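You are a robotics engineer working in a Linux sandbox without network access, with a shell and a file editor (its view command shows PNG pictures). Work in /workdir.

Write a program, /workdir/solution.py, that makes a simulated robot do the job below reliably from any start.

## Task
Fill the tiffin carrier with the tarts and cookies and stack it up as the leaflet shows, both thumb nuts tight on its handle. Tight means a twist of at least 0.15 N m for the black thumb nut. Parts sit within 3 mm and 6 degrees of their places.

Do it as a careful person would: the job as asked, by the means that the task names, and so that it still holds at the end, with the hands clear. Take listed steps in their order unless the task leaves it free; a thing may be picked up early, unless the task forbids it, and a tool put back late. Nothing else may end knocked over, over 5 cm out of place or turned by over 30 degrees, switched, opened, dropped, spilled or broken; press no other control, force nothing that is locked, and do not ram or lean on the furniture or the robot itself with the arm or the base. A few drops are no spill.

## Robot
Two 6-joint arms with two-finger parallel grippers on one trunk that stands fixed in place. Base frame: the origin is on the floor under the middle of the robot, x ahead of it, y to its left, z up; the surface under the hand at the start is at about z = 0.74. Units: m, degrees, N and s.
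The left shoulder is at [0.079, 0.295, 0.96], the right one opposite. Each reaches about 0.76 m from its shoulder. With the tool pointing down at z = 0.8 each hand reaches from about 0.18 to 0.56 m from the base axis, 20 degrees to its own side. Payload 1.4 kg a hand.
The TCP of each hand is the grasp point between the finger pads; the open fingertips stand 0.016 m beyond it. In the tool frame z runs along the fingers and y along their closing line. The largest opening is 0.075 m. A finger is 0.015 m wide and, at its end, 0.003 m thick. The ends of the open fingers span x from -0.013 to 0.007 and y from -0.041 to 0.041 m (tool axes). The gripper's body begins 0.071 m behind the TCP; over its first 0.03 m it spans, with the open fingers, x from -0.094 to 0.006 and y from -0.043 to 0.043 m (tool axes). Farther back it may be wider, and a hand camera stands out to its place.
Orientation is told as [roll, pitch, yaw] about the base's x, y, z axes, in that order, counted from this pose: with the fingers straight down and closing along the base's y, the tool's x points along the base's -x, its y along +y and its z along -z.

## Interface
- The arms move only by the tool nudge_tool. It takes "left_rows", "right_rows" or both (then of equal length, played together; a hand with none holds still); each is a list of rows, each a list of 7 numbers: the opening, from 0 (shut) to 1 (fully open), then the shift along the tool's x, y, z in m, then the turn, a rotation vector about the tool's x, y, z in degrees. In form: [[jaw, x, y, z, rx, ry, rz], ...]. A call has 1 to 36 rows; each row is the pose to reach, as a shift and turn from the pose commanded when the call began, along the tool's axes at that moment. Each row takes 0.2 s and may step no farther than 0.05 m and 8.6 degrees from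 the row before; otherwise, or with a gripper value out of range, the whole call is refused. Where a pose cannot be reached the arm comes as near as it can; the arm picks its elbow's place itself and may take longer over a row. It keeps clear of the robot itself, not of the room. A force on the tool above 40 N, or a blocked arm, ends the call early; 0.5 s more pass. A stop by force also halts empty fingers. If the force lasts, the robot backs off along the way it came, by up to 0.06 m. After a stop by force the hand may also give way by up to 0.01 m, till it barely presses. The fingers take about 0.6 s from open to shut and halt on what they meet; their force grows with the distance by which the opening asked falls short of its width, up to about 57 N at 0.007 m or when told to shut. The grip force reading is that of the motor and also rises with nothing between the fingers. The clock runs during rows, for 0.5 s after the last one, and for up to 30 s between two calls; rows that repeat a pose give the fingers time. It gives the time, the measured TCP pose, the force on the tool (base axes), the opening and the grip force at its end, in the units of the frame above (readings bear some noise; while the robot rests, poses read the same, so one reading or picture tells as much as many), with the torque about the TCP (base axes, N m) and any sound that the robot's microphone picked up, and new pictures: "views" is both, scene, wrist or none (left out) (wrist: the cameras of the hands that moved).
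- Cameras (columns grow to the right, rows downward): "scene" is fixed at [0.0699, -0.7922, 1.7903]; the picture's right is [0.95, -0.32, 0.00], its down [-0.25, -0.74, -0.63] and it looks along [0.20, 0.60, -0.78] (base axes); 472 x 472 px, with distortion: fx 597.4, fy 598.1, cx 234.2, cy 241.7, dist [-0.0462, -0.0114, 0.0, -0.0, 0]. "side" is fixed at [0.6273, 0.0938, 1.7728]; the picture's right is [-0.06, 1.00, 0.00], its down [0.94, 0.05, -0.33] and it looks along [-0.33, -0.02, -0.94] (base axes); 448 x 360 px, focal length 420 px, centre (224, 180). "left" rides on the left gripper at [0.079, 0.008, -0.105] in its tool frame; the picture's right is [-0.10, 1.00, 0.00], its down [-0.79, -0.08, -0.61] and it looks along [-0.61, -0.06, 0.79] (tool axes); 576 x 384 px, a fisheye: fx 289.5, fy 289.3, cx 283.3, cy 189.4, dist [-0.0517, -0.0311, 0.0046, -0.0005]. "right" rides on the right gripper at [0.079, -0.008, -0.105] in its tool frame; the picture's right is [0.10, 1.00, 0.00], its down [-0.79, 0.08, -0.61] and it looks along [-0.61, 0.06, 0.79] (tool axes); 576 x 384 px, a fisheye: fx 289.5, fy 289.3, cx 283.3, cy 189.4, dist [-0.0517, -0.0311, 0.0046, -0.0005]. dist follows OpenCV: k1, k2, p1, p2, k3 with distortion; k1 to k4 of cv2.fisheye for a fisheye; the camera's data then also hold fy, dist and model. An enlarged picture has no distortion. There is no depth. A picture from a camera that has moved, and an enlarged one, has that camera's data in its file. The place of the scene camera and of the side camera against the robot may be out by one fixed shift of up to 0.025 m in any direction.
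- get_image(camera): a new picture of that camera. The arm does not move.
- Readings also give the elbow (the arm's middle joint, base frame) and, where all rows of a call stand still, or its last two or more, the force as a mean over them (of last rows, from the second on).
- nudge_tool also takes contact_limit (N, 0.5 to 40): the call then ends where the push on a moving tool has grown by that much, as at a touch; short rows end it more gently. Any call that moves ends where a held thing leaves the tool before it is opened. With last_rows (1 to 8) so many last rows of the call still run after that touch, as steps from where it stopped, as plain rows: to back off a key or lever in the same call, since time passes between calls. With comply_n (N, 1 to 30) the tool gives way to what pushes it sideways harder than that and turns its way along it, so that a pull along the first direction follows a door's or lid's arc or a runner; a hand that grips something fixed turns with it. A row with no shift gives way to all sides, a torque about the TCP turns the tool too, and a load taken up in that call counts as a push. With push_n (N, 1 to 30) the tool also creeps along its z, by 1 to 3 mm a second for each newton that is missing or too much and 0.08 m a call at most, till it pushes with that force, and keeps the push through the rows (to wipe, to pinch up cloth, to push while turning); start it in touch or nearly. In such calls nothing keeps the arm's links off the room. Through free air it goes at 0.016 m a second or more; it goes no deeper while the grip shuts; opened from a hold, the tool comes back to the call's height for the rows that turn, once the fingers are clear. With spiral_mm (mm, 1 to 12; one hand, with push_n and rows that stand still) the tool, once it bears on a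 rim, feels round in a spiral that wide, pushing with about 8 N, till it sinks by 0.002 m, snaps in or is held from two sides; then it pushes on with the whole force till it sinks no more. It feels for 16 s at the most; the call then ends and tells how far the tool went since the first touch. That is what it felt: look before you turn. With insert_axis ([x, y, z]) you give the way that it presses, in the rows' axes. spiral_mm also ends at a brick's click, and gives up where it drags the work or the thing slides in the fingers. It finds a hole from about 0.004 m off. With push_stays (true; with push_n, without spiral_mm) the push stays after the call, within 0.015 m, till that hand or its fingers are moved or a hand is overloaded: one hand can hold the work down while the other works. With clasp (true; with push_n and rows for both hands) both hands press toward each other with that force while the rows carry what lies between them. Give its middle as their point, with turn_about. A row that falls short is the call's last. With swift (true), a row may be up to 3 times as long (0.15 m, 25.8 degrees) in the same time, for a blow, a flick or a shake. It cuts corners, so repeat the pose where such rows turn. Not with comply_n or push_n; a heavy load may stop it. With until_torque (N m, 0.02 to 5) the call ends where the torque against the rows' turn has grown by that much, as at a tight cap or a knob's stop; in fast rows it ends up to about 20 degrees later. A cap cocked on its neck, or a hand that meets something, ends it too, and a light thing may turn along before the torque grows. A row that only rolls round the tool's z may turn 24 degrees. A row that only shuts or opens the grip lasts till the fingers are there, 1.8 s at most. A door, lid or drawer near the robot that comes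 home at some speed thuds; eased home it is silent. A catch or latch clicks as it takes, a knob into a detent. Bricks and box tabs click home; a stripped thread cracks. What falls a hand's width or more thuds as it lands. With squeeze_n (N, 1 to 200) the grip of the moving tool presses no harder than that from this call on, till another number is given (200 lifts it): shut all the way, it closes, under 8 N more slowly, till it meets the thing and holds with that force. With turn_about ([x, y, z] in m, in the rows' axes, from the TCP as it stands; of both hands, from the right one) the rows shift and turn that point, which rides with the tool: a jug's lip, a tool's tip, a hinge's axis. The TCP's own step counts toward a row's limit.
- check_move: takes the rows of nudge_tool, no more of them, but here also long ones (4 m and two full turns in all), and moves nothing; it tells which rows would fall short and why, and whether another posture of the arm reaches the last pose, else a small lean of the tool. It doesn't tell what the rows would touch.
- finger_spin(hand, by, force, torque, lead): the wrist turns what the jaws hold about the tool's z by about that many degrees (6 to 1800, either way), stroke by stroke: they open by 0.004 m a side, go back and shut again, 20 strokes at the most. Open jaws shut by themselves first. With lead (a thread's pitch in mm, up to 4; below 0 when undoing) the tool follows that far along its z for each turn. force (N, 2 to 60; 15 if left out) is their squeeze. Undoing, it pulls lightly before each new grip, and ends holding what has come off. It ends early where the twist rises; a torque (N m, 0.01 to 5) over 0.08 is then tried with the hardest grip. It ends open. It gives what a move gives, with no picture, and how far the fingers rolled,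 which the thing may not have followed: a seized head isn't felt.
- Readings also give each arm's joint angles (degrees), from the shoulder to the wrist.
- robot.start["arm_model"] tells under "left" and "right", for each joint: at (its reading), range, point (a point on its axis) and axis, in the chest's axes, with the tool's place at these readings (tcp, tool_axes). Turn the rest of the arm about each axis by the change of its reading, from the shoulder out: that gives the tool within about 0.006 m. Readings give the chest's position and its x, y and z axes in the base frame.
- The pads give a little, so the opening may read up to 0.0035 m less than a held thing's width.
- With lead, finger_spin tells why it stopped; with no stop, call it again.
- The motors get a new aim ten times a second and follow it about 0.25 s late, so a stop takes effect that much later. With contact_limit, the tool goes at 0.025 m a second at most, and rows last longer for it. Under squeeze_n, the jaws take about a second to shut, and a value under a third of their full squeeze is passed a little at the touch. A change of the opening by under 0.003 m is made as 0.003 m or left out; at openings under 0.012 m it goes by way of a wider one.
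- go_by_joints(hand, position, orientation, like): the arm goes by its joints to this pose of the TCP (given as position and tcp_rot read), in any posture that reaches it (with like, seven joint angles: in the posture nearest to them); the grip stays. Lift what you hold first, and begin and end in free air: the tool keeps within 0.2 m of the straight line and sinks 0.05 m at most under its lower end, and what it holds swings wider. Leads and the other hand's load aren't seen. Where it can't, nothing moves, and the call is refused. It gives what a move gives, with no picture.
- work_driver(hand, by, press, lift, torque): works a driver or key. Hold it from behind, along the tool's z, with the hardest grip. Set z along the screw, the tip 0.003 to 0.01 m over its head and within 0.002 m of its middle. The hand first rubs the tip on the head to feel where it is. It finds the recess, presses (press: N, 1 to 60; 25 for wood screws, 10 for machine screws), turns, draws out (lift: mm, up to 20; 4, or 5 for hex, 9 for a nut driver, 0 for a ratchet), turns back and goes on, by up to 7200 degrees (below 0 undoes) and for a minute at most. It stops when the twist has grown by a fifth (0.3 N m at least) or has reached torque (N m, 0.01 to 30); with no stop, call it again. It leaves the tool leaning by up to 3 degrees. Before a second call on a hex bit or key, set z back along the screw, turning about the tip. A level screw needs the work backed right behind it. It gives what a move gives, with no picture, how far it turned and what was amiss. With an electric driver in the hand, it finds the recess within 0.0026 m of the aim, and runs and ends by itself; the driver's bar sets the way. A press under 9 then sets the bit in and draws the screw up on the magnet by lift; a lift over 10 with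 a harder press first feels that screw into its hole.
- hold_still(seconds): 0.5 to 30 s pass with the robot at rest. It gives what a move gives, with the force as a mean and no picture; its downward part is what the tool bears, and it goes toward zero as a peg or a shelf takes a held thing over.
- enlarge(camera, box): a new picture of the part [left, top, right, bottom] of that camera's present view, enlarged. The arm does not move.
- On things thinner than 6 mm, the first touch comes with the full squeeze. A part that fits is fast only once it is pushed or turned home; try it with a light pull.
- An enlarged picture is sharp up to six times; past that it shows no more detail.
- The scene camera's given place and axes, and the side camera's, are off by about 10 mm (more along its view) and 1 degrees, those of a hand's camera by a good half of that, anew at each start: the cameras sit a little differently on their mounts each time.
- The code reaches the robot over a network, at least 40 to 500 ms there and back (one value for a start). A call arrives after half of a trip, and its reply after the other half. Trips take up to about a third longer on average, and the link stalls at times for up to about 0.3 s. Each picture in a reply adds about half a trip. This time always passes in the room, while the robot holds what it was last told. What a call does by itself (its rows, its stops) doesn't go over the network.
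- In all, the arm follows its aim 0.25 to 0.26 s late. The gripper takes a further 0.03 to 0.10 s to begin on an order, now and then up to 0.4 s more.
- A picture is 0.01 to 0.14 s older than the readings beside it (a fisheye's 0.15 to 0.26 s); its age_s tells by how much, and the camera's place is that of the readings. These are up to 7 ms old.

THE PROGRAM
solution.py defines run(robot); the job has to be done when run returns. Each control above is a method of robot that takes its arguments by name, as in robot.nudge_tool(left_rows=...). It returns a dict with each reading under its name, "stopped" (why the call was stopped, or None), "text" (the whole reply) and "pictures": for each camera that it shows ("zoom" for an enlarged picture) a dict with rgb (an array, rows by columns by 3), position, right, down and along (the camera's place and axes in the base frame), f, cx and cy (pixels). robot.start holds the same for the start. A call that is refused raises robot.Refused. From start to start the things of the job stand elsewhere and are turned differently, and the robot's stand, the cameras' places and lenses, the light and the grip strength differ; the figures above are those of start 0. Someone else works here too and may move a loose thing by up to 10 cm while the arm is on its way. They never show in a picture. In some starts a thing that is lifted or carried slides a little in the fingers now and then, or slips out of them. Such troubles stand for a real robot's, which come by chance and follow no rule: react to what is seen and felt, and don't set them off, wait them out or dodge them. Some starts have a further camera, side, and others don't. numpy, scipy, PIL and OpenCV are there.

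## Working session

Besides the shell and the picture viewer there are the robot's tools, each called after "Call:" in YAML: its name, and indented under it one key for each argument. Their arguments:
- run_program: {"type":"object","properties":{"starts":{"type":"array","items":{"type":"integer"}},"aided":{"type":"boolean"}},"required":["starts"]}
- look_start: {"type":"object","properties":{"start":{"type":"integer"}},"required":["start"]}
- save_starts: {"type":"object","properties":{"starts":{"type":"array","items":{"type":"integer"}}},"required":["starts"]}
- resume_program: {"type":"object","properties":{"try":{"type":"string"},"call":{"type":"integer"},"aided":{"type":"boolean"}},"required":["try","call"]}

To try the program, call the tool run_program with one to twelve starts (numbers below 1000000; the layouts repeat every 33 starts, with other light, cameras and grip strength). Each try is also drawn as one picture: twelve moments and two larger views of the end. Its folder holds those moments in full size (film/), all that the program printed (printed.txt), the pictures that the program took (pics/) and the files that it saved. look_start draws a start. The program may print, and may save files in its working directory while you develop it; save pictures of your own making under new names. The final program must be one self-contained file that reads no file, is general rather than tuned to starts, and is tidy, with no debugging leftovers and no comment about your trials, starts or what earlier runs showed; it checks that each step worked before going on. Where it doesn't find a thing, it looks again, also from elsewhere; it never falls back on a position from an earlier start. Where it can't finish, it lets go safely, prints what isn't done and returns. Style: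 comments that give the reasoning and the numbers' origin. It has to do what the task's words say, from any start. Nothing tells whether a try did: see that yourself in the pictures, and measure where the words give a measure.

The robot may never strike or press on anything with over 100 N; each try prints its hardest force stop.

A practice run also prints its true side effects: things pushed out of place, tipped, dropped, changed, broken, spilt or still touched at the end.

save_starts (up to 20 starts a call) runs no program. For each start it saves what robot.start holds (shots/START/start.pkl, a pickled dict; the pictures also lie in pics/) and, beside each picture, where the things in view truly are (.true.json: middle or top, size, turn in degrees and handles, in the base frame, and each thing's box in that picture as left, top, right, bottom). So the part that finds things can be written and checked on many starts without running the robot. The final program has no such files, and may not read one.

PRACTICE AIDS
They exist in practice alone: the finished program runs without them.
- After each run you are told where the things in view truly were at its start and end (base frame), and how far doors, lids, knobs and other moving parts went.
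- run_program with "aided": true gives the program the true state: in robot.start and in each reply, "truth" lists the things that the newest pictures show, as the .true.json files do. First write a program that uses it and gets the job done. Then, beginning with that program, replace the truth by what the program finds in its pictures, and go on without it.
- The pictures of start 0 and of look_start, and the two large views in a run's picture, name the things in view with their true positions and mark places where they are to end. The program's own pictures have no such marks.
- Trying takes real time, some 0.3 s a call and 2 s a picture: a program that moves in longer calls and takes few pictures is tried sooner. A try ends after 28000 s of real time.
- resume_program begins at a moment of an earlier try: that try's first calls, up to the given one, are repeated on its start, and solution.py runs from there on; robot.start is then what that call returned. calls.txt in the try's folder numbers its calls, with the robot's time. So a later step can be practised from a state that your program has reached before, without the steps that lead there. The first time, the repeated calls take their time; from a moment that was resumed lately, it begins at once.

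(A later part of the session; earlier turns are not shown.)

```bash
cd /workdir && cat src/k_nuts.py src/l_run.py dev/hook1.py dev/x15.py
```

```text
# ---------------------------------------------------------------------------------------------
# The nuts. Each hand turns the nut on its own side, in strokes about the rod with the fingers
# tilted, so that the hand passes over the handle and stays in its own half.
# ---------------------------------------------------------------------------------------------
NUT_OPENING = 32 * MM
NUT_SEAT = shift(ROD_X, 0, LEVELS["nut"])
STROKE_STEP = 7.5
PITCH = 1 * MM  # as measured: six turns take a nut from the top of the thread to its seat
# Twists as read (N m). A free nut reads 0.05, for the joints' friction, give or take 0.025. A light grip of 12 N
# slips at 0.15, before the carrier would turn along. Tight is the task's 0.15 beyond free, and as much again to be safe.
LIGHT, HARD, SNUG, TIGHT = 12, 45, 0.125, 0.31


def stroke_table():
    """For each tilt, the tool's poses round a nut, clockwise, and which of them clear the handle and the other hand."""
    shape = stack_on(stack_on(SHAPES["base"], "lid", shift(z=LEVELS["lid"])), "handle", shift(z=LEVELS["handle"]))
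    balls, hand, table = shape.balls[norm(shape.balls[:, :2] - [ROD_X, 0]) > 13 * MM], Gripper.at(NUT_OPENING), {}
    for tilt in (35, 42, 50, 60):
        poses = np.array([Grasp((0, 0, 12), yaw, tilt, 6.5, 0, 0).T for yaw in np.arange(360, 0, -STROKE_STEP)])
        table[tilt] = poses, np.array([hand.clearance(T, balls) > 3 * MM and apply(T, hand.corners)[:, 0].min() > 6 * MM
                                       for T in NUT_SEAT @ poses])
    return table


STROKES = stroke_table()


def own_end(arm, T):
    """The carrier's pose T, turned by half if need be, so that this arm's rod is on its x axis."""
    return T if (T[1, 0] > 0) == (arm.side == "left") else T @ turn(z=180)


def best_stroke(arm, T):
    """The tool's poses, in the nut's frame, along the best stroke on a carrier at T; and its length in degrees."""
    best = 0, []
    for tilt, (poses, clear) in STROKES.items():
        world = own_end(arm, T) @ NUT_SEAT @ poses
        run = []
        for pose, ok in zip(poses, clear & (np.minimum(arm.margin(world), arm.margin(raised(world, 0.025))) > 6)):
            run = run + [pose] if ok else []
            # Past 100 degrees a stroke gains little, and a steep hand sees and feels better than a flat one.
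            worth = min(STROKE_STEP * (len(run) - 1), 100) * (1 - tilt / 100)
            if worth > best[0]:
                best = worth, run
    return best[1]


class Fastener(Stacker):
    def __init__(self, robot):
        super().__init__(robot)
        self.nuts = {}  # for each arm, the height of its nut on the rod
        self.seated = self.tight = False

    def stroke_length(self, T):
        return STROKE_STEP * (min(len(best_stroke(arm, T)) for arm in self.arms) - 1)

    def seat_base(self):
        """A hand can't turn a nut that lies far off behind the handle, so such a base is first set nearer and crosswise."""
        base = self.carrier
        present = self.stroke_length(base.T)
        if present >= 60 and base.T[0, 3] < 0.55:
            self.seated = True
            return
        takes, best = self.takes(base, base.T), Move()
        for cost, place in self.free_places(base, {90 + d: (d / 15) ** 2 for d in span(30, 5)}, 12):
            if self.stroke_length(place) >= min(present + 15, 60):
                best = min(best, self.best_move(base, takes, place @ SYMMETRIES["base"], HOVER, cost), key=lambda m: m.cost)
        if best.arm:
            self.pick(base, best)
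            self.put_down(best.arm, best.end)
            if not self.look_at_part(best.arm, base):
                raise Lost("the base is not where it was set down")
        self.seated = True

    def nut_of(self, arm):
        return Thing("nut", "nut", own_end(arm, self.carrier.T) @ shift(ROD_X, 0, self.nuts[arm]))

    def things(self, but=None):
        return super().things(but) + [self.nut_of(arm) for arm in self.nuts]

    def start_nut(self):
        """Slip a nut over a free rod, down to where the thread begins."""
        seats = {arm: inv(self.carrier.T) @ own_end(arm, self.carrier.T) @ NUT_SEAT for arm in self.arms if arm not in self.nuts}
        arm, place = self.fetch("nut", list(seats.values()), 0.025)
        owner, thing = min(seats, key=lambda a: norm(pos(seats[a]) - pos(place))), arm.load
        self.thread(arm, place)
        # It slides on by 8 mm.
        arm.play_poses(arm.T, [raised(arm.T, -d) for d in np.arange(1, 5) * MM])
        self.let_go(arm)
        self.loose.remove(thing)
        self.nuts[owner] = ROD_TOP - 8 * MM
        if not self.look_at_nut(arm, owner) or self.nuts[owner] > ROD_TOP - 3 * MM:
            del self.nuts[owner]
            raise Lost("the nut did not stay on its rod")

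    def look_at_nut(self, arm, owner):
        """Measure how high the owner's nut is on its rod, and tell whether it is there at all."""
        view = self.look_at_carrier(arm, self.nut_of(owner))
        nut = self.nut_of(owner)
        seen = refit(nut, view, [0.4, 0.4, 3, 0.3, 0.3, 0.3], grid([0], [0], span(8 * MM, 0.5 * MM), [0], [0], [0]), [self.carrier])
        self.nuts[owner] = (inv(self.carrier.T) @ nut.T)[2, 3]
        return seen

    def stroke_poses(self, arm, most):
        """The middle part, most degrees long at the most, of the best stroke on this arm's nut."""
        run = best_stroke(arm, self.carrier.T)
        if len(run) < 3:
            raise Failed("the %s hand cannot turn its nut" % arm.side)
        count = min(len(run), 1 + round(most / STROKE_STEP))
        return [self.nut_of(arm).T @ T for T in run[(len(run) - count) // 2:][:count]]

    def straddle(self, arm, most):
        """Set the open fingers about the arm's nut at the beginning of a stroke, and give the stroke."""
        first = self.stroke_poses(arm, most)[0]
        d = gap(arm.T, first)
        if norm(d[:3]) > 8 * MM or norm(d[3:]) > 12:
            self.route(arm, raised(first, 25 * MM), NUT_OPENING)
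            self.look_at_nut(arm, arm)
            arm.follow([self.stroke_poses(arm, most)[0]], pace=0.008, rest=0, shake=True)
        if not self.look_at_nut(arm, arm):
            raise Failed("the nut is not to be seen on its rod")
        poses = self.stroke_poses(arm, most)
        arm.follow([poses[0]], pace=0.008, rest=0, shake=True)
        arm.settle(poses[0], within=0.8 * MM, tries=2)
        return poses

    @staticmethod
    def twist(arm):
        return arm.reply[arm.side + "_ft_torque"][2]

    def run_down(self):
        """Spin the nuts down with a light grip till they are snug.

        One nut seated well ahead of the other would tip the lid up at the other rod, so the higher one goes next.
        """
        last_turns = dict.fromkeys(self.arms, 0.0)  # made where the seat seems less than a turn away
        for _ in range(60):
            arm = max((arm for arm in self.arms if last_turns[arm] < 2), key=self.nuts.get, default=None)
            if not arm:
                return
            poses = self.straddle(arm, 100)
            turns, free_turns = STROKE_STEP * (len(poses) - 1) / 360, (self.nuts[arm] - LEVELS["nut"]) / PITCH - 0.8
            for _ in range(np.clip(int(free_turns / turns), 1, 4)):
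                arm.opening = 0
                arm.play_poses(poses[0], poses + poses[-1:] * 2, squeeze_n=LIGHT)
                if free_turns < 0:
                    last_turns[arm] += 2 if self.twist(arm) > SNUG else turns
                arm.opening = NUT_OPENING
                arm.play_poses(poses[-1], poses[::-1])
                self.nuts[arm] -= turns * PITCH
        raise Failed("the nuts do not go down their threads")

    def hold_nut(self, arm):
        """Take hold of the arm's nut at the beginning of a short stroke, and give the stroke."""
        poses = self.straddle(arm, 55)
        arm.grip(0, squeeze_n=LIGHT)
        if abs(arm.width - 22.5 * MM) > 3 * MM:
            raise Failed("the %s hand did not close on its nut" % arm.side)
        return poses

    def wrench(self, arm, poses):
        """Turn the held nut step by step along the stroke, let go of it, and tell whether it came tight."""
        arm.grip(0, squeeze_n=HARD)
        for k in range(1, len(poses)):
            arm.play_poses(poses[k - 1], [poses[k]] * 3)
            tight = self.twist(arm) > TIGHT
            if tight:
                break
        arm.play_poses(poses[k], [poses[k - 1]] * 2)  # the wrist is wound up by more than this step
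        arm.opening = NUT_OPENING
        arm.play_poses(poses[k - 1], poses[k - 1:k] * 2 + poses[k - 1::-1])
        return tight

    def tighten(self):
        """Tighten each nut while the other hand holds the carrier by the other; then try the first one again."""
        strokes = {arm: self.hold_nut(arm) for arm in self.arms}
        for arm in (*self.arms, self.arms[0]):
            for _ in range(8):
                tight = self.wrench(arm, strokes[arm])
                strokes[arm] = self.hold_nut(arm)
                if tight:
                    break
            else:
                raise Failed("the %s nut does not come tight" % arm.side)
        for arm in self.arms:
            arm.grip(NUT_OPENING)
            arm.follow([raised(arm.T, 25 * MM)], pace=0.01)

    def fasten(self):
        for arm in self.arms:
            self.park(arm)
        self.run_down()
        self.tighten()
        self.tight = True


# ---------------------------------------------------------------------------------------------
# The whole job, and getting over setbacks.
# ---------------------------------------------------------------------------------------------
SETBACKS = 7  # a step is given up after so many


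class Job(Fastener):
    def open_steps(self):
        """The leaflet's steps that are still to do, each in words and as a piece of work toward it."""
        steps = [(self.carrier, "finding the parts", self.first_survey), (self.seated, "setting the base ready", self.seat_base)]
        for k, name in enumerate(LARGE):
            steps.append((name in self.stacked, "the %s" % (name + " tier" if name in TIERS else name), partial(self.stack, name)))
            if name in TIERS:
                steps.append((self.filled > k, "the four %s pastries" % PASTRIES[k], partial(self.fill, PASTRIES[k])))
        steps += [(len(self.nuts) == 2, "putting on the nuts", self.start_nut), (self.tight, "tightening the nuts", self.fasten)]
        return [(words, work) for done, words, work in steps if not done]

    def still_held(self, arm):
        """Whether the part is between the fingers yet, if not as it was taken."""
        arm.play([np.eye(4)] * 3)
        seen = self.refit_load(arm, arm.look(arm.load.corners(15 * MM)), reach=12 * MM)
        if arm.opening == 0:
            return arm.width > max(arm.grasp.width - 4 * MM, 1.2 * MM)
        return seen or arm.reply[arm.side + "_grip_force"] > 1.5

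    def empty_hands(self):
        for arm in self.arms:
            if arm.load and not self.still_held(arm):
                fallen, arm.load = arm.load, None
                fallen.T = flat([*pos(fallen.T)[:2], TABLE], heading(fallen.T[:3, 0]))
            if arm.opening == 0 and not arm.load:
                arm.grip(min(arm.width + 9 * MM, OPEN))
        for arm in self.arms:
            if arm.load:
                move = self.move_aside(arm.load, [Move(0.0, arm, arm.grasp)])
                if not move.arm:
                    raise Failed("there is no place to set the %s down" % arm.load.name)
                self.put_down(arm, move.end)

    def recover(self, sway):
        """Set down what is held and find out how things stand, on the table and on the carrier."""
        self.empty_hands()
        if not self.carrier:
            return
        self.survey(sway)
        for name in LARGE[len(self.stacked):][:1]:
            # The part that is due and isn't on the table may have slid down the rods.
            if self.filled >= min(len(self.stacked), 3) and all(t.name != name for t in self.loose):
                self.check_stacked(self.go_to_see(raised(self.carrier.T, LEVELS[name] + 0.01)), name)
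        if self.stacked and self.stacked[-1] in TIERS:
            self.review()
        if "handle" in self.stacked:
            for owner in self.arms:
                self.nuts.setdefault(owner, ROD_TOP - 8 * MM)
                if not self.look_at_nut(self.go_to_see(self.nut_of(owner).T), owner):
                    del self.nuts[owner]

    def go_to_see(self, T):
        for arm, pose in self.viewpoints(pos(T)):
            self.go(arm, pose, OPEN)
            return arm
        raise Failed("no hand can get a view of the carrier")

    def do(self, troubles):
        """Work through the steps; troubles are the errors that count as a setback."""
        setbacks, sound = {}, True
        while self.open_steps():
            words, work = self.open_steps()[0]
            try:
                if sound:
                    work()
                else:
                    self.recover(sway=setbacks.get(words, 1) % 3 - 1)
                sound = True
            except troubles as trouble:
                print("Setback with %s: %s." % (words, trouble))
                setbacks[words], sound = setbacks.get(words, 0) + 1, False
                if setbacks[words] > SETBACKS:
                    return

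    def withdraw(self, troubles):
        for action in [self.empty_hands] * 3 + [partial(self.park, arm) for arm in self.arms]:
            try:
                action()
            except troubles as trouble:
                print("Setback in withdrawing: %s." % trouble)


def run(robot):
    job, troubles = Job(robot), (Failed, robot.Refused)
    job.do(troubles)
    job.withdraw(troubles)
    undone = [words for words, _ in job.open_steps()]
    print("Not done: %s." % ", ".join(undone) if undone else "The carrier is filled and stacked, and both nuts are tight.")
# ---- development only: logging and checkpoints ----
import os, glob, builtins
VERBOSE = False
RESUME = None
LOG = open('log.txt', 'w')
def log(*a): builtins.print(*a, file=LOG); LOG.flush()
_print = builtins.print
def print(*a, **k): log(*a)
def f1(x): return ' '.join('%.1f' % v for v in np.ravel(x))
CUR = {}
def make(robot):
    if RESUME:
        J, n, start = pickle.load(open(RESUME, 'rb')); spy = Spy(robot, start, n)
        for a in J.arms: a.robot = spy; a.take(robot.start)
    else:
        J = Job(Spy(robot))
    CUR['J'] = J; return J
def checkpoint(J):
    spy = J.arms[0].robot; keep = [(a.robot, a.reply) for a in J.arms]
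    for a in J.arms: a.robot = None; a.reply = None
    try: open('ck_%04d.pkl' % spy.n, 'wb').write(dumps((J, spy.n, spy.start)))
    finally:
        for a, (r, q) in zip(J.arms, keep): a.robot = r; a.reply = q
import io, sys, types
_mod = types.ModuleType('sol'); sys.modules['sol'] = _mod
for _k, _c in list(globals().items()):
    if isinstance(_c, type) and _c.__module__ == Thing.__module__ and _k != 'Thing': _c.__module__ = 'sol'; setattr(_mod, _k, _c)
Thing.__module__ = 'sol'; _mod.Thing = Thing
dumps = pickle.dumps
def N(): return CUR['J'].arms[0].robot.n
_fit = fit
def fit(thing, views, spread, others=(), steps=None, blur=0.7 * MM):
    T, s = _fit(thing, views, spread, others, steps, blur); CUR['fit'] = T, s; return T, s
_refit = refit
def refit(thing, view, spread, steps, others=()):
    T0 = thing.T; ok = _refit(thing, view, spread, steps, others); T, s = CUR['fit']
    log('   %d fit %s %.2f d %s%s' % (N(), thing.name, s, f1(d6(T0, T)), '' if ok else '  FAILED'))
    tr = CUR['J'].arms[0].robot.last.get('truth'); C = CUR['J'].carrier
    if tr and thing.kind == 'pastry':
        tr = tr['things'] if isinstance(tr, dict) else tr
        base = [t for t in tr if 'base' in t['name']]; m = apply(T, [0, 0, .0107])
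        if base: CUR['base'] = np.array(base[0]['centre']) - [0, 0, .063]
        if 'base' in CUR and norm(m[:2] - pos(C.T)[:2]) < .07:
            e = min(((m - pos(C.T)) - (np.array(t['centre']) - CUR['base']) for t in tr), key=norm); w = unit(m - view.eye)
            log('        vs truth %s along %.1f' % (f1(e * 1000), e @ w * 1000))
    view.drawn = getattr(view, 'drawn', []) + [thing.at(T)]
    overlay(view, view.drawn[-3:], '%04d' % N())
    return ok
_examine = examine
def examine(thing, view, others=()):
    t0 = time.time(); r = _examine(thing, view, others); overlay(view, [r[0]], '%04d' % N())
    d = dict(view.__dict__, arm=types.SimpleNamespace(table_tint=view.arm.table_tint), edge_maps={}, log=None, drawn=[])
    open('e_%04d_%d.pkl' % (N(), len(glob.glob('e_%04d*' % N()))), 'wb').write(dumps((thing, d, others, r)))
    log('   %d examine %s doubt %.2f -> %s lean %.0f score %.2f lead %.2f d %s (%.1fs)' % (N(), thing.name, thing.doubt, r[0].name, lean(r[0].T), r[1], r[2], f1((r[0].middle - thing.middle) * 1000), time.time() - t0)); return r
def wrap_method(cls, name, before=None, after=None):
    f = getattr(cls, name)
    def g(s, *a, **k):
        if before: before(s, *a, **k)
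        t0 = time.time(); r = f(s, *a, **k); CUR['dt'] = time.time() - t0
        if after: after(s, r, *a, **k)
        return r
    setattr(cls, name, g)
_follow = Arm.follow
def follow(a, path, *p, **k):
    r = _follow(a, path, *p, **k); d = d6(path[-1] @ shift(*TIP), a.T @ shift(*TIP))
    CALLS.write('      follow %s off %s\n' % ('shake' if k.get('shake') else '', f1(d))); return r
Arm.follow = follow
def yt(T): return 'yaw %.0f tilt %.0f' % (heading(np.cross(T[:3, 1], UP)), math.degrees(math.atan2(T[:3, 2] @ unit(np.cross(T[:3, 1], UP)), -T[2, 2])))
wrap_method(Handler, 'pick', lambda s, t, m: log(' %d pick %s at %s lean %.0f %s cost %.1f %s -> %s' % (N(), t.name, f1(pos(t.T) * 1000), lean(t.T), m.arm.side, m.cost, yt(m.start @ m.grasp.T), m.end is not None and '%s lean %.0f %s' % (f1(pos(m.end) * 1000), lean(m.end), yt(m.end @ m.grasp.T)))))
wrap_method(Arm, 'grip', None, lambda a, r, o, *p, **k: log('   %d grip %.1f -> %.1f F %.1f' % (N(), o * 1000, a.width * 1000, a.reply[a.side + '_grip_force'])))
wrap_method(Handler, 'refit_load', None, lambda s, r, a, v, **k: log('      in hand', f1(d6(inv(a.grasp.T), a.held))))
wrap_method(Stacker, 'misses', None, lambda s, r, t, p: log('      misses', f1(r * 1000)))
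def inside_truth(J):
    tr = J.arms[0].robot.last.get('truth')
    if not tr: return ''
    tr = tr['things'] if isinstance(tr, dict) else tr
    base = [t for t in tr if 'base' in t['name']]
    if not base: return 'no base of %d' % len(tr)
    B = inv(flat(base[0]['centre'], base[0]['yaw'])); P = [apply(B, t['centre']) * 1000 for t in tr if 'tart' in t['name'] or 'cookie' in t['name']]
    return 'TRUE base %s %s offs %s' % (base[0]['centre'][:2], base[0]['yaw'], f1([norm(abs(p[:2]) - 22.3) for p in P if norm(p[:2]) < 55]))
wrap_method(Fastener, 'look_at_nut', None, lambda s, r, a, o: log('      nut %s %.2f carrier %s %s' % (o.side, s.nuts[o] * 1000, f1(p6(s.carrier.T)), inside_truth(s))))
wrap_method(Stacker, 'look_at_work', None, lambda s, r, a: a.load.kind != 'pastry' and log('      ', inside_truth(s)))
wrap_method(Job, 'stroke_poses', None, lambda s, r, a, m: CUR.__setitem__('stroke', '%s %s .. %s' % (a.side, yt(r[0]), yt(r[-1]))))
wrap_method(Job, 'straddle', None, lambda s, r, a, m: log('    stroke', CUR['stroke']))
_tw = Job.twist
def twist(arm): r = _tw(arm); log('      twist %s %.3f w %.1f %s F %s' % (arm.side, r, arm.width * 1000, yt(arm.T), f1(arm.reply[arm.side + '_ft_force']))); return r
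Job.twist = staticmethod(twist)
wrap_method(Room, 'take_stock', None, lambda s, r, f: log(' stock', f1(p6(s.carrier.T)[[0, 1, 5]]), '; '.join('%s %s %.2f' % (t.name, f1(pos(t.T) * 1000), t.doubt) for t in s.loose)))
for _n in ('put_in', 'stack', 'review', 'start_nut', 'run_down', 'seat_base', 'first_survey', 'recover', 'tighten'):
    wrap_method(Job, _n, (lambda n: lambda s, *a, **k: (checkpoint(s) if n != 'first_survey' else 0, log('=====', n, [x for x in a if isinstance(x, str)], N())))(_n))
wrap_method(Job, 'review', None, lambda s, r, *a: log('   filling', ' | '.join(f1(pos(T) * 1000) for T in s.filling), ' off:', ' | '.join(f1(pos(inv(s.carrier.T) @ t.T) * 1000) for t in s.loose if s.in_carrier(t))))
def print(*a, **k):
    log(*a)
    if str(a[0]).startswith(('Setback', 'Not done', 'The carrier')): _print(N(), *a)
def run(robot):
    job, troubles = make(robot), (Failed, robot.Refused)
    if globals().get('BEFORE'): BEFORE(job)
    job.do(troubles)
    job.withdraw(troubles)
    undone = [words for words, _ in job.open_steps()]
    print("Not done: %s." % ", ".join(undone) if undone else "The carrier is filled and stacked, and both nuts are tight.")
```

```bash
cd /workdir && cat src/f_find.py
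```

```text
# ---------------------------------------------------------------------------------------------
# Finding the parts. Nearly all of them are upright drums, so each picture is laid on a grid over
# the table and searched for their outlines: the far half of the top rim and the near half of the foot.
# ---------------------------------------------------------------------------------------------
CELL = 2 * MM
GRID_X, GRID_Y = np.arange(0.10, 0.86, CELL), np.arange(-0.56, 0.66, CELL)  # a little more than the hands reach
GROUND = grid(GRID_X, GRID_Y).reshape(len(GRID_X), len(GRID_Y), 2)
# Radius, and the heights of the foot and of the rim (mm). A pastry may stand on the table or on the board.
DRUMS = {"tier": [(55, 30, 30)], "disc": [(56, 2, 6)], "small": [(14, 2, 14), (14, 10, 22), (11.6, 6, 16)],
         "eye": [(9, 2, 6)]}


def ground(height):
    return np.dstack([GROUND, np.full(GROUND.shape[:2], TABLE + height)])


def cell_of(points):
    cells = np.round((np.asarray(points)[..., :2] - GROUND[0, 0]) / CELL).astype(int)
    return tuple(np.moveaxis(np.clip(cells, 0, np.array(GROUND.shape[:2]) - 1), -1, 0))


def sees_well(view, points):
    """Shown, and from no more than 55 degrees off the vertical."""
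    return view.shows(points) & (unit(view.eye - points)[..., 2] > 0.57)


# Log colour as redness, blueness (both against green) and brightness.
TINT = np.array([[1, 0, 1 / 3], [-1, -1, 1 / 3], [0, 1, 1 / 3]], np.float32)

# The parts' tints against the table, as measured in the hands' pictures.
TINTS = {"green": (-0.21, -0.18, -0.3), "yellow": (0.11, -0.39, -0.2), "pink": (0.28, 0.04, -0.1), "lid": (-0.28, 0.33, -0.1),
         "pineapple": (0.28, -0.66, -0.3), "chocolate": (0.18, -0.09, -0.7), "cashew": (0.33, -0.42, -0.3), "nut": (0.01, 0.01, -0.9)}
TIERS, PASTRIES = ("green", "yellow", "pink"), ("pineapple", "chocolate", "cashew")


def find_table_tint(arm, views):
    """Colours are judged against the bare table, which fills most of the middle of the room's picture."""
    points = ground(0)[::5, ::5].reshape(-1, 3)
    points = points[(abs(points[:, :2] - [0.5, 0.05]) < [0.2, 0.3]).all(1)]
    tints = np.concatenate([v.sample(v.log, v.project(points))[sees_well(v, points)] for v in views if v.arm is arm]) @ TINT
    usual = norm(tints[:, :2] - np.median(tints[:, :2], 0)) < 0.1
    arm.table_tint = np.median(tints[usual], 0)


def tint_at(view, points):
    return view.sample(view.log, view.project(points)) @ TINT - view.arm.table_tint


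def tint_of(views, points):
    """The middling tint of these points in the views that show them, or None."""
    tints = np.concatenate([tint_at(v, points)[sees_well(v, points)] for v in views])
    return np.median(tints, 0) if len(tints) >= len(points) / 3 else None


def ring(xy, radius, height, count=24):
    a = np.arange(count) * 2 * np.pi / count
    return np.c_[xy[0] + radius * np.cos(a), xy[1] + radius * np.sin(a), np.full(count, TABLE + height)]


def ground_edges(view, height):
    """For 8 directions across an edge, how clearly each cell lies on one at this height; and where that is seen."""
    points = ground(height)
    pixels, seen = view.project(points), sees_well(view, points)
    per_x, per_y = (d[seen] for d in np.gradient(pixels, axis=(0, 1)))
    column, row = np.round(pixels[seen]).astype(int).T
    maps, edges = view.edge_map(1.0), np.zeros((8, *seen.shape), np.uint8)
    for k in range(8):
        tangent = per_y * math.cos(k * np.pi / 8) - per_x * math.sin(k * np.pi / 8)
        edges[k][seen] = maps[np.round(np.arctan2(tangent[:, 0], -tangent[:, 1]) * 8 / np.pi).astype(int) % 8, row, column]
    return edges, seen


def drum_scores(view, families):
    """For each family of drums and each cell: how much of such an outline shows there, and how much could."""
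    levels = {z: ground_edges(view, z * MM) for z in {z for drums in families.values() for drum in drums for z in drum[1:]}}
    scores = {}
    for family, drums in families.items():
        found = []
        for radius, foot, rim in drums:
            count = 16 if radius < 20 else 48
            total, seen = np.zeros((2, *GROUND.shape[:2]), np.uint16)
            for a in np.arange(count) * 2 * np.pi / count:
                out = np.array([math.cos(a), math.sin(a)])
                far, k = (GRID_X[:, None] - view.eye[0]) * out[0] > (view.eye[1] - GRID_Y) * out[1], round(a * 8 / np.pi) % 8
                slide = tuple(np.round(-out * radius * MM / CELL).astype(int))
                total += np.where(far, np.roll(levels[rim][0][k], slide, (0, 1)), np.roll(levels[foot][0][k], slide, (0, 1)))
                seen += np.roll(levels[rim][1], slide, (0, 1))
            found.append(total / np.float32(255 * count))
        scores[family] = np.max(found, 0), seen / np.float32(count)
    return scores


def joint_scores(views, families):
    sums = dict.fromkeys(families, 0)
    for view in views:
        for family, (total, seen) in drum_scores(view, families).items():
            sums[family] += np.array([total * seen, seen ** 2])
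    return {family: shown / (showable + 0.2) for family, (shown, showable) in sums.items()}


def peaks(score, apart, least):
    """The places and heights of a map's summits, the highest first."""
    score, found = score.copy(), []
    while score.max() > least and len(found) < 60:
        i, j = np.unravel_index(score.argmax(), score.shape)
        found.append((GROUND[i, j], score[i, j]))
        cv2.circle(score, (int(j), int(i)), round(apart / CELL), 0, -1)
    return found


def coloured_parts(views, scores, least):
    """Where the tiers and the lid are: for each, the best outline of its size that has its hue all round."""
    found = {}
    for family, names, radius, height in (("tier", TIERS, 54.5, 22), ("disc", ["lid"], 42, 4)):
        for xy, _ in peaks(scores[family], 60 * MM, least):
            points = ring(xy, radius * MM, height * MM)
            tints = np.concatenate([tint_at(v, points)[sees_well(v, points), :2] for v in views])
            for name in names:
                alike = (unit(tints) @ unit(np.array(TINTS[name][:2])) > 0.95) & (norm(tints) > 0.1)
                if alike.sum() > 0.5 * max(len(tints), len(points)):
                    found.setdefault(name, xy)
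    return found


# How far the joints' readings (degrees) and the tool's place are off as a rule; the wrist is the worst.
ERROR_SPREAD = np.array([1.0, 1.0, 1.0, 3.5, 2.5, 2.5, 4 * MM, 4 * MM, 4 * MM])


def camera_motion(view):
    """How the camera moves (six numbers) with each of its arm's nine errors, these in units of their spread."""
    arm, errors, columns = view.arm, view.arm.errors, []
    for change in np.diag(ERROR_SPREAD) / 100:
        arm.set_errors(errors + change)
        columns.append(gap(view.T, arm.pose_at(view.angles) @ arm.mount) * 100)
    arm.set_errors(errors)
    return np.array(columns).T


def set_errors(arms, views, errors):
    for arm, own in zip(arms, errors.reshape(-1, 9)):
        arm.set_errors(own * ERROR_SPREAD)
    for view in views:
        view.T = view.arm.pose_at(view.angles) @ view.arm.mount


def landmarks(view):
    """Rows of pixel, height and kind for the drums that this one view shows beyond doubt."""
    scores = {family: total / np.maximum(seen, 0.85) for family, (total, seen) in drum_scores(view, DRUMS).items()}
    rows = []
    for name, xy in coloured_parts([view], scores, 0.42).items():
        rows.append((*xy, TABLE + (4 if name == "lid" else 30) * MM, 1 + list(TINTS).index(name)))
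        scores["small"][norm(GROUND - xy) < 85 * MM] = 0
    rows += [(*xy, TABLE + 11 * MM, 0) for xy, _ in peaks(scores["small"], 24 * MM, 0.6)]
    rows = np.array(rows).reshape(-1, 4)
    return np.c_[view.project(rows[:, :3]), rows[:, 2:]]


def align_views(arms, views):
    """Find the arms' errors as those with which all views put the landmarks in the same places."""
    for arm in arms:
        find_table_tint(arm, views)
    marks = [landmarks(view) for view in views]
    owner = np.concatenate([np.full(len(m), k) for k, m in enumerate(marks)])
    kind = np.concatenate(marks)[:, 3]
    pairs = (owner[:, None] != owner) & (kind[:, None] == kind)
    side = np.array([arms.index(views[k].arm) for k in owner])

    def places():
        points, motions = [], []
        for view, m in zip(views, marks):
            P, way, motion = view.on_level(m[:, :2], m[:, 2:3]), view.rays(m[:, :2]), camera_motion(view).T
            d = motion[:, :3] + np.cross(np.radians(motion[:, 3:]), (P - view.eye)[:, None])
            d = d[..., :2] - d[..., 2:] * (way[:, :2] / way[:, 2:])[:, None]  # back along the ray to its level
            points.append(P[:, :2])
            motions.append(np.kron(np.eye(2)[arms.index(view.arm)], d.transpose(0, 2, 1)))
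        return np.concatenate(points), np.concatenate(motions)

    def anneal(P, J, base, errors, allowed, widths):
        """Near landmarks are taken for the same one, ever more strictly, and drawn together."""
        for width in widths:
            now = P + J @ (errors - base)
            near = np.exp(-0.5 * (norm(now[:, None] - now) / width) ** 2) * allowed
            i, j = np.nonzero(near > 0.02)
            weight = np.sqrt(near[i, j] / (near.sum(1)[i] + 1))[:, None] / (0.5 * width + MM)
            A, b = ((J[i] - J[j]) * weight[..., None]).reshape(-1, 18), ((now[j] - now[i]) * weight).ravel()
            errors = errors + np.linalg.solve(A.T @ A + np.eye(18), A.T @ b - errors)
        return near.sum() - errors @ errors / 2, errors

    errors, (P, J) = np.zeros(18), places()
    for k in range(2):
        starts = [errors + np.kron(np.eye(2)[k], [0, 0, 0, a, b, 0, 0, 0, 0]) for a in span(1.5, 0.75) for b in span(1.5, 1.5)]
        own = pairs & (side[:, None] == k) & (side == k)
        errors[9 * k:9 * k + 9] = max((anneal(P, J, 0, e, own, np.geomspace(18, 5, 10) * MM) for e in starts),
                                      key=lambda found: found[0])[1][9 * k:9 * k + 9]
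    for widths in (np.geomspace(14, 5, 10), np.full(5, 4.0)):
        set_errors(arms, views, errors)
        errors = anneal(*places(), errors, errors, pairs, widths * MM)[1]
    set_errors(arms, views, errors)


def adjust(arms, views, things):
    """Refine the arms' errors and the things' places together, on all the edges in all the views."""
    rest = 18 + 6 * len(things)
    outlines = [(n, k, outline) for n, thing in enumerate(things) for view, outline in thing.outlines(good_views(thing, views))
                for k in [views.index(view)]]
    # Tall parts stand level on the table. A pastry may be on the board or lean on it. Each view has a little play of its own.
    loose = [[50 * MM, 50 * MM, *((5 * MM, 5, 5) if t.kind == "pastry" else (0.1 * MM, 0.05, 0.05)), 20] for t in things]
    spread = np.r_[np.ones(18), np.ravel(loose), np.tile([0.7 * MM] * 3 + [0.15] * 3, len(views))]
    x = np.zeros(len(spread))
    x[:18] = np.concatenate([arm.errors / ERROR_SPREAD for arm in arms])
    first = [thing.T for thing in things]
    for reach in (4, 4, 3, 3, 2.5, 2, 2, 1.5):
        H, g = np.diag(1 / spread ** 2), -x / spread ** 2
        motions = [camera_motion(view) for view in views]
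        for n, k, outline in outlines:
            thing, view = things[n], views[k]
            A, b, _ = edge_equations(view, thing.T, outline, pos(thing.T), reach * MM)
            lever = np.cross(np.eye(3), pos(thing.T) - view.eye).T * math.radians(1)
            own = -np.c_[A[:, :3], A[:, 3:] + A[:, :3] @ lever]  # the camera's move is the thing's, reversed
            A = np.c_[own @ motions[k], A, own]
            columns = np.r_[9 * arms.index(view.arm) + np.arange(9), 18 + 6 * n + np.arange(6), rest + 6 * k + np.arange(6)]
            H[np.ix_(columns, columns)] += A.T @ A / 4
            g[columns] += A.T @ b / 4
        x += np.linalg.solve(H, g)
        set_errors(arms, views, x[:18])
        for view, d in zip(views, x[rest:].reshape(-1, 6)):
            view.T = nudged(view.T, d)
        for thing, T, d in zip(things, first, x[18:rest].reshape(-1, 6)):
            thing.T = nudged(T, d)


def good_views(thing, views, most=14):
    corners = thing.corners()
    shown = [(sees_well(v, corners).mean() / norm(v.eye - thing.middle), v) for v in views if sees_well(v, corners).mean() > 0.4]
    return [v for _, v in sorted(shown, key=lambda s: -s[0])[:most]]


def standing(name, kind, xy, views, yaws=range(0, 180, 15), shape=None, reach=4 * MM):
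    """The part that stands on the table near xy, turned the way that suits its edges best, and its score."""
    steps = grid(span(reach, 2 * MM), span(reach, 2 * MM), [0], [0], [0], span(7.5, 2.5))
    best = Thing(name, kind, flat([*xy, TABLE]), shape), 0.0
    for yaw in yaws:
        thing = Thing(name, kind, flat([*xy, TABLE], yaw), shape)
        for d, score in search(thing.T, thing.outlines(good_views(thing, views, 4)), pos(thing.T), steps, 1.2 * MM, keep=1):
            if score > best[1]:
                best = thing.at(nudged(thing.T, d)), score
    return best


def share(views, height, test):
    """For each cell, the share of the views in which its tint at this height passes the test."""
    points = ground(height)
    seen = np.array([sees_well(v, points) for v in views])
    return (np.array([test(tint_at(v, points)) for v in views]) & seen).sum(0) / np.maximum(seen.sum(0), 1).astype(np.float32)


def disc(radius):
    return cv2.getStructuringElement(cv2.MORPH_ELLIPSE, (2 * round(radius / CELL) + 1,) * 2)


def is_grey(tint):
    """The bare table, in light or shade, and steel."""
    return (norm(tint[..., :2]) < 0.09) & (tint[..., 2] > -0.55)


def is_wood(tint):
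    return (tint[..., 0] > 0.12) & (tint[..., 1] < -0.6 * tint[..., 0]) & (tint[..., 1] > -2 * tint[..., 0])


def find_handles(views, eye_scores, free):
    """The handle has two eyes 132 mm apart and, between them and 50 mm up, a grip of brown wood."""
    brown = share(views, 50 * MM, lambda tint: tint[..., 0] > 0.1)
    brown = cv2.blur(cv2.morphologyEx(brown, cv2.MORPH_TOPHAT, disc(20 * MM)), (5, 5))  # wide stretches of wood drop out
    eye_scores = cv2.dilate(eye_scores, disc(CELL))
    yaws = np.arange(0, 180, 3)
    slides = np.round(np.c_[np.cos(np.radians(yaws)), np.sin(np.radians(yaws))] * ROD_X / CELL).astype(int)
    best, yaw_at = np.zeros((2, *brown.shape))
    for yaw, d in zip(yaws, slides):
        both = np.roll(eye_scores, d, (0, 1)) * np.roll(eye_scores, -d, (0, 1))
        best, yaw_at = np.maximum(best, both), np.where(both > best, yaw, yaw_at)
    return [standing("handle", "handle", xy, views, [yaw_at[cell_of(xy)]])
            for xy, _ in peaks(np.sqrt(best) * brown * free, 20 * MM, 0.1)[:12]]


def top_tint(views, xy):
    return tint_of(views, np.r_[ring(xy, 9 * MM, 14 * MM), ring(xy, 4 * MM, 14 * MM, 8)])


def footprint(things, grow):
    mask = np.zeros(GROUND.shape[:2], np.uint8)
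    for thing in things:
        cv2.fillConvexPoly(mask, cv2.convexHull(np.stack(cell_of(thing.balls())[::-1], -1).astype(np.int32)), 1)
    return cv2.dilate(mask, disc(grow)) > 0


def find_things(views, wanted, known=()):
    """The parts that these aligned views show on the table: the wanted large ones, and all small ones."""
    scores = joint_scores(views, DRUMS)
    for family in scores:
        scores[family][footprint(known, 3 * MM)] = 0
    things = [standing(name, "lid" if name == "lid" else "tier", xy, views)[0]
              for name, xy in coloured_parts(views, scores, 0.3).items() if name in wanted]
    # The true base and handle score about 0.48, their best look-alikes about 0.3.
    if "base" in wanted:
        steel = cv2.blur(share(views, BASE_HEIGHT, is_grey), (30, 30)) > 0.8
        places = peaks(scores["disc"] * steel * ~footprint(things, 0), 50 * MM, 0.2)[:6]
        things += best_of([standing("base", "base", xy, views) for xy, _ in places], 0.36)
    if "handle" in wanted:
        things += best_of(find_handles(views, scores["eye"], ~footprint([*things, *known], 0)), 0.36)
    # A small part stands by itself on the table or the board, unlike a print on a carton or a label.
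    floor = share(views, 0, lambda tint: is_grey(tint) | is_wood(tint))
    solid = np.concatenate([t.balls() for t in (*things, *known)] + [np.zeros((1, 4))])
    reached = np.min([norm(GROUND - view.arm.kin.waist[:2]) for view in views], 0) < 0.76
    for xy, score in peaks(scores["small"] * reached, 22 * MM, 0.48):
        tint = top_tint(views, xy)
        around = ring(xy, 26 * MM, 0)
        around = around[around[:, 0] >= min(BEAM_FACE + 0.02, xy[0])]  # the table ends about under the beam
        alone = floor[cell_of(around)].mean() > 0.5 and (norm(solid[:, :2] - xy) - solid[:, 3]).min() > 8 * MM
        if tint is not None and alone and not is_grey(tint):
            misfit, name = min((norm((tint - TINTS[n]) * [1, 1, 0.25]), n) for n in (*PASTRIES, "nut"))
            things.append(Thing(name, "nut" if name == "nut" else "pastry", flat([*xy, TABLE + (0 if name == "nut" else 3 * MM)])))
            things[-1].doubt = misfit + max(0.65 - score, 0)
    return things


def find_again(carrier, top, views):
    """The carrier, stacked up to top, at its last place or as far from it as a person would move it."""
    near = norm(GROUND - pos(carrier.T)[:2]) < 0.15
    score = joint_scores(views, {"carrier": [(56, 2, round(top / MM))]})["carrier"] * near
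    places = [pos(carrier.T)[:2]] + [xy for xy, _ in peaks(score, 30 * MM, 0.2)[:3]]
    return best_of([standing("base", "base", xy, views, shape=carrier.shape) for xy in places], 0.3)


def best_of(scored, least):
    return [thing for thing, score in sorted(scored, key=lambda s: -s[1])[:1] if score > least]


def columns(mask, height, ball):
    """Balls over the top and the sides of a prism with this footprint."""
    step = round(1.5 * ball / CELL)
    inner = cv2.erode(mask.astype(np.uint8), disc(ball))
    side = GROUND[(inner > cv2.erode(inner, disc(CELL)))][::2]
    rows = [np.c_[xy, np.full((len(xy), 2), [TABLE + z, ball])]
            for xy, z in [(GROUND[::step, ::step][inner[::step, ::step] > 0], height - ball)]
            + [(side, z) for z in np.arange(height - ball, 0, -1.5 * ball)]]
    return np.concatenate(rows)


def find_clutter(views, things):
    """Balls that fill the board and whatever else stands about, and the cells where the table is bare."""
    own = footprint(things, 12 * MM)
    wood = cv2.morphologyEx((share(views, BOARD_HEIGHT, is_wood) > 0.5).astype(np.uint8), cv2.MORPH_OPEN, disc(25 * MM))
    pieces, labels = cv2.connectedComponents(wood)
    board = np.zeros_like(wood)
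    for label in range(1, pieces):
        cells = np.argwhere(labels == label)
        if norm(GROUND[tuple(cells.T)].mean(0) - np.mean([pos(t.T)[:2] for t in things if t.kind == "pastry"], 0)) < 0.2:
            cv2.fillConvexPoly(board, cv2.boxPoints(cv2.minAreaRect(cells[:, ::-1].astype(np.float32))).round().astype(np.int32), 1)
    open_table = ~footprint(things, 30 * MM) & (GROUND[..., 0] > 0.27)  # nearer, the views may show the robot's dark stand

    def dark(tint):
        mask = (tint[..., 2] < -0.55) & (tint[..., 0] < 0.03) & open_table
        return cv2.morphologyEx(mask.astype(np.uint8), cv2.MORPH_CLOSE, disc(45 * MM)) > 0

    # The only tall thing among the parts is the dark printer. Its edges, where they are found, bound it better than its colour.
    tall = cv2.morphologyEx(((share(views, 40 * MM, dark) > 0.7) & ~own).astype(np.uint8), cv2.MORPH_OPEN, disc(25 * MM)) > 0
    dim = share(views, 60 * MM, lambda tint: (tint[..., 2] < -0.3) & (tint[..., 0] < 0.05)) * (GROUND[..., 0] > 0.27)
    places = [xy for xy, _ in peaks(cv2.blur(dim, (55, 55)), 0.07, 0.2)[:4]]
    for printer in best_of([standing("printer", "printer", xy, views, [0], reach=40 * MM) for xy in places], 0.5):
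        tall = tall & ~footprint([printer], 40 * MM) | footprint([printer], 2 * MM)
    # Between the parts' own places there is surely table, and neither its edge nor the leaflet.
    between = np.zeros_like(wood)
    cv2.fillConvexPoly(between, cv2.convexHull(np.argwhere(own)[:, ::-1].astype(np.int32)), 1)
    bare = (between > 0) & (board == 0) & (cv2.dilate(tall.astype(np.uint8), disc(20 * MM)) == 0)
    return np.r_[columns(board, BOARD_HEIGHT, 4 * MM), columns(tall, 72 * MM, 6 * MM)], board > 0, bare


def resting(thing, floor):
    """The thing, let down or raised till it touches this floor."""
    balls = thing.balls()
    return thing.at(raised(thing.T, floor - (balls[:, 2] - balls[:, 3]).min()))


# Circles on a small part (radius, z, and the surface's normal there, outward and upward) and each
# kind's hue on them: its underside, its wall, the rim of its top and the middle of its top.
PATCHES = (7, 0, 0, -1), (13.9, 7, 1, -0.14), (11, 19, 0.4, 1), (1.5, 20.3, 0, 1)
HUES = {"pineapple": ((0.15, -0.9), (0.15, -0.9), (0.24, -0.64), (0.55, -0.81)), "chocolate": ((0.27, -0.11),) * 4,
        "cashew": ((0.85, -0.03), (0.85, -0.03), (0.36, -0.49), (0.36, -0.49)), "nut": ((0.0, 0.0),) * 4}


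def icing_misfit(thing, view, out):
    """A chocolate tart is one brown all over, but for a white ring of 9.3 mm radius on its top."""
    facing = thing.T[:3, 2] @ unit(view.eye - thing.middle)
    points = apply(thing.T, (np.arange(7, 12, 0.5)[:, None, None] * out + 19.6 * UP * (facing > 0)) * MM)
    light, shown = tint_at(view, points)[..., 2], view.shows(points).all(0)
    if abs(facing) < 0.25 or not shown.any():
        return 0.2
    return abs((light.max(0) - np.median(light) > 0.6)[shown].mean() - (facing > 0))


def likeness(thing, view):
    """How unlike its best name the thing's colours are (0 is a match, 0.5 another colour), and that name."""
    a = np.arange(32) * np.pi / 16
    out, misfits = np.c_[np.cos(a), np.sin(a), 0 * a], {name: [] for name in HUES if (name == "nut") == (thing.kind == "nut")}
    scale = thing.shape.high / SHAPES["pastry"].high
    for k, (radius, z, outward, upward) in enumerate(PATCHES):
        points, normals = apply(thing.T, (radius * out + z * UP) * scale * MM), unit(outward * out + upward * UP) @ thing.T[:3, :3].T
        hues = tint_at(view, points)[view.shows(points) & (dot(normals, unit(view.eye - points)) > 0.3), :2]
        for name in misfits if len(hues) > 3 else ():
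            misfits[name].append(norm(np.median(hues, 0) - HUES[name][k]) / (norm(HUES[name][k]) + 0.3))
    misfit, name = min((np.mean(found or 1.0), name) for name, found in misfits.items())
    return misfit + (0.4 * icing_misfit(thing, view, out) if name == "chocolate" else 0), name


def examine(thing, view, others=()):
    """How a small part near thing's place lies: upright, leaning, on its side or upside down.

    Gives the part as seen, a score (0.6 for a true part, under 0.3 for anything else) and its lead over any other way up.
    """
    tries, middle = [], thing.middle
    steps = steps_around(view, middle, 15 * MM, 5 * MM, 1.25 * MM)
    for tilt, ways in ((0, 1), (26, 8), (82, 16), (155, 6), (180, 1)):
        for yaw in np.arange(ways) * 360 / ways:
            guess = thing.at(flat(middle, yaw) @ turn(y=tilt) @ shift(*-thing.shape.middle))
            for d, score in search(guess.T, guess.outlines([view], others), middle, steps, 0.7 * MM, keep=1):
                guess = guess.at(nudged(guess.T, d))
                tries.append((score + (tilt in (0, 180)) - 0.3 * likeness(guess, view)[0], guess))
    fits = []
    for _, guess in sorted(tries, key=lambda t: -t[0])[:9]:
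        guess.T, support = fit(guess, [view], [4 * MM] * 3 + [8] * 3, others)
        misfit, guess.name = likeness(guess, view)
        fits.append((support - 0.6 * misfit, guess))
    score, best = max(fits, key=lambda f: f[0])
    return best, score, score - max([s for s, other in fits if other.T[:3, 2] @ best.T[:3, 2] < 0.8], default=0.0)
```

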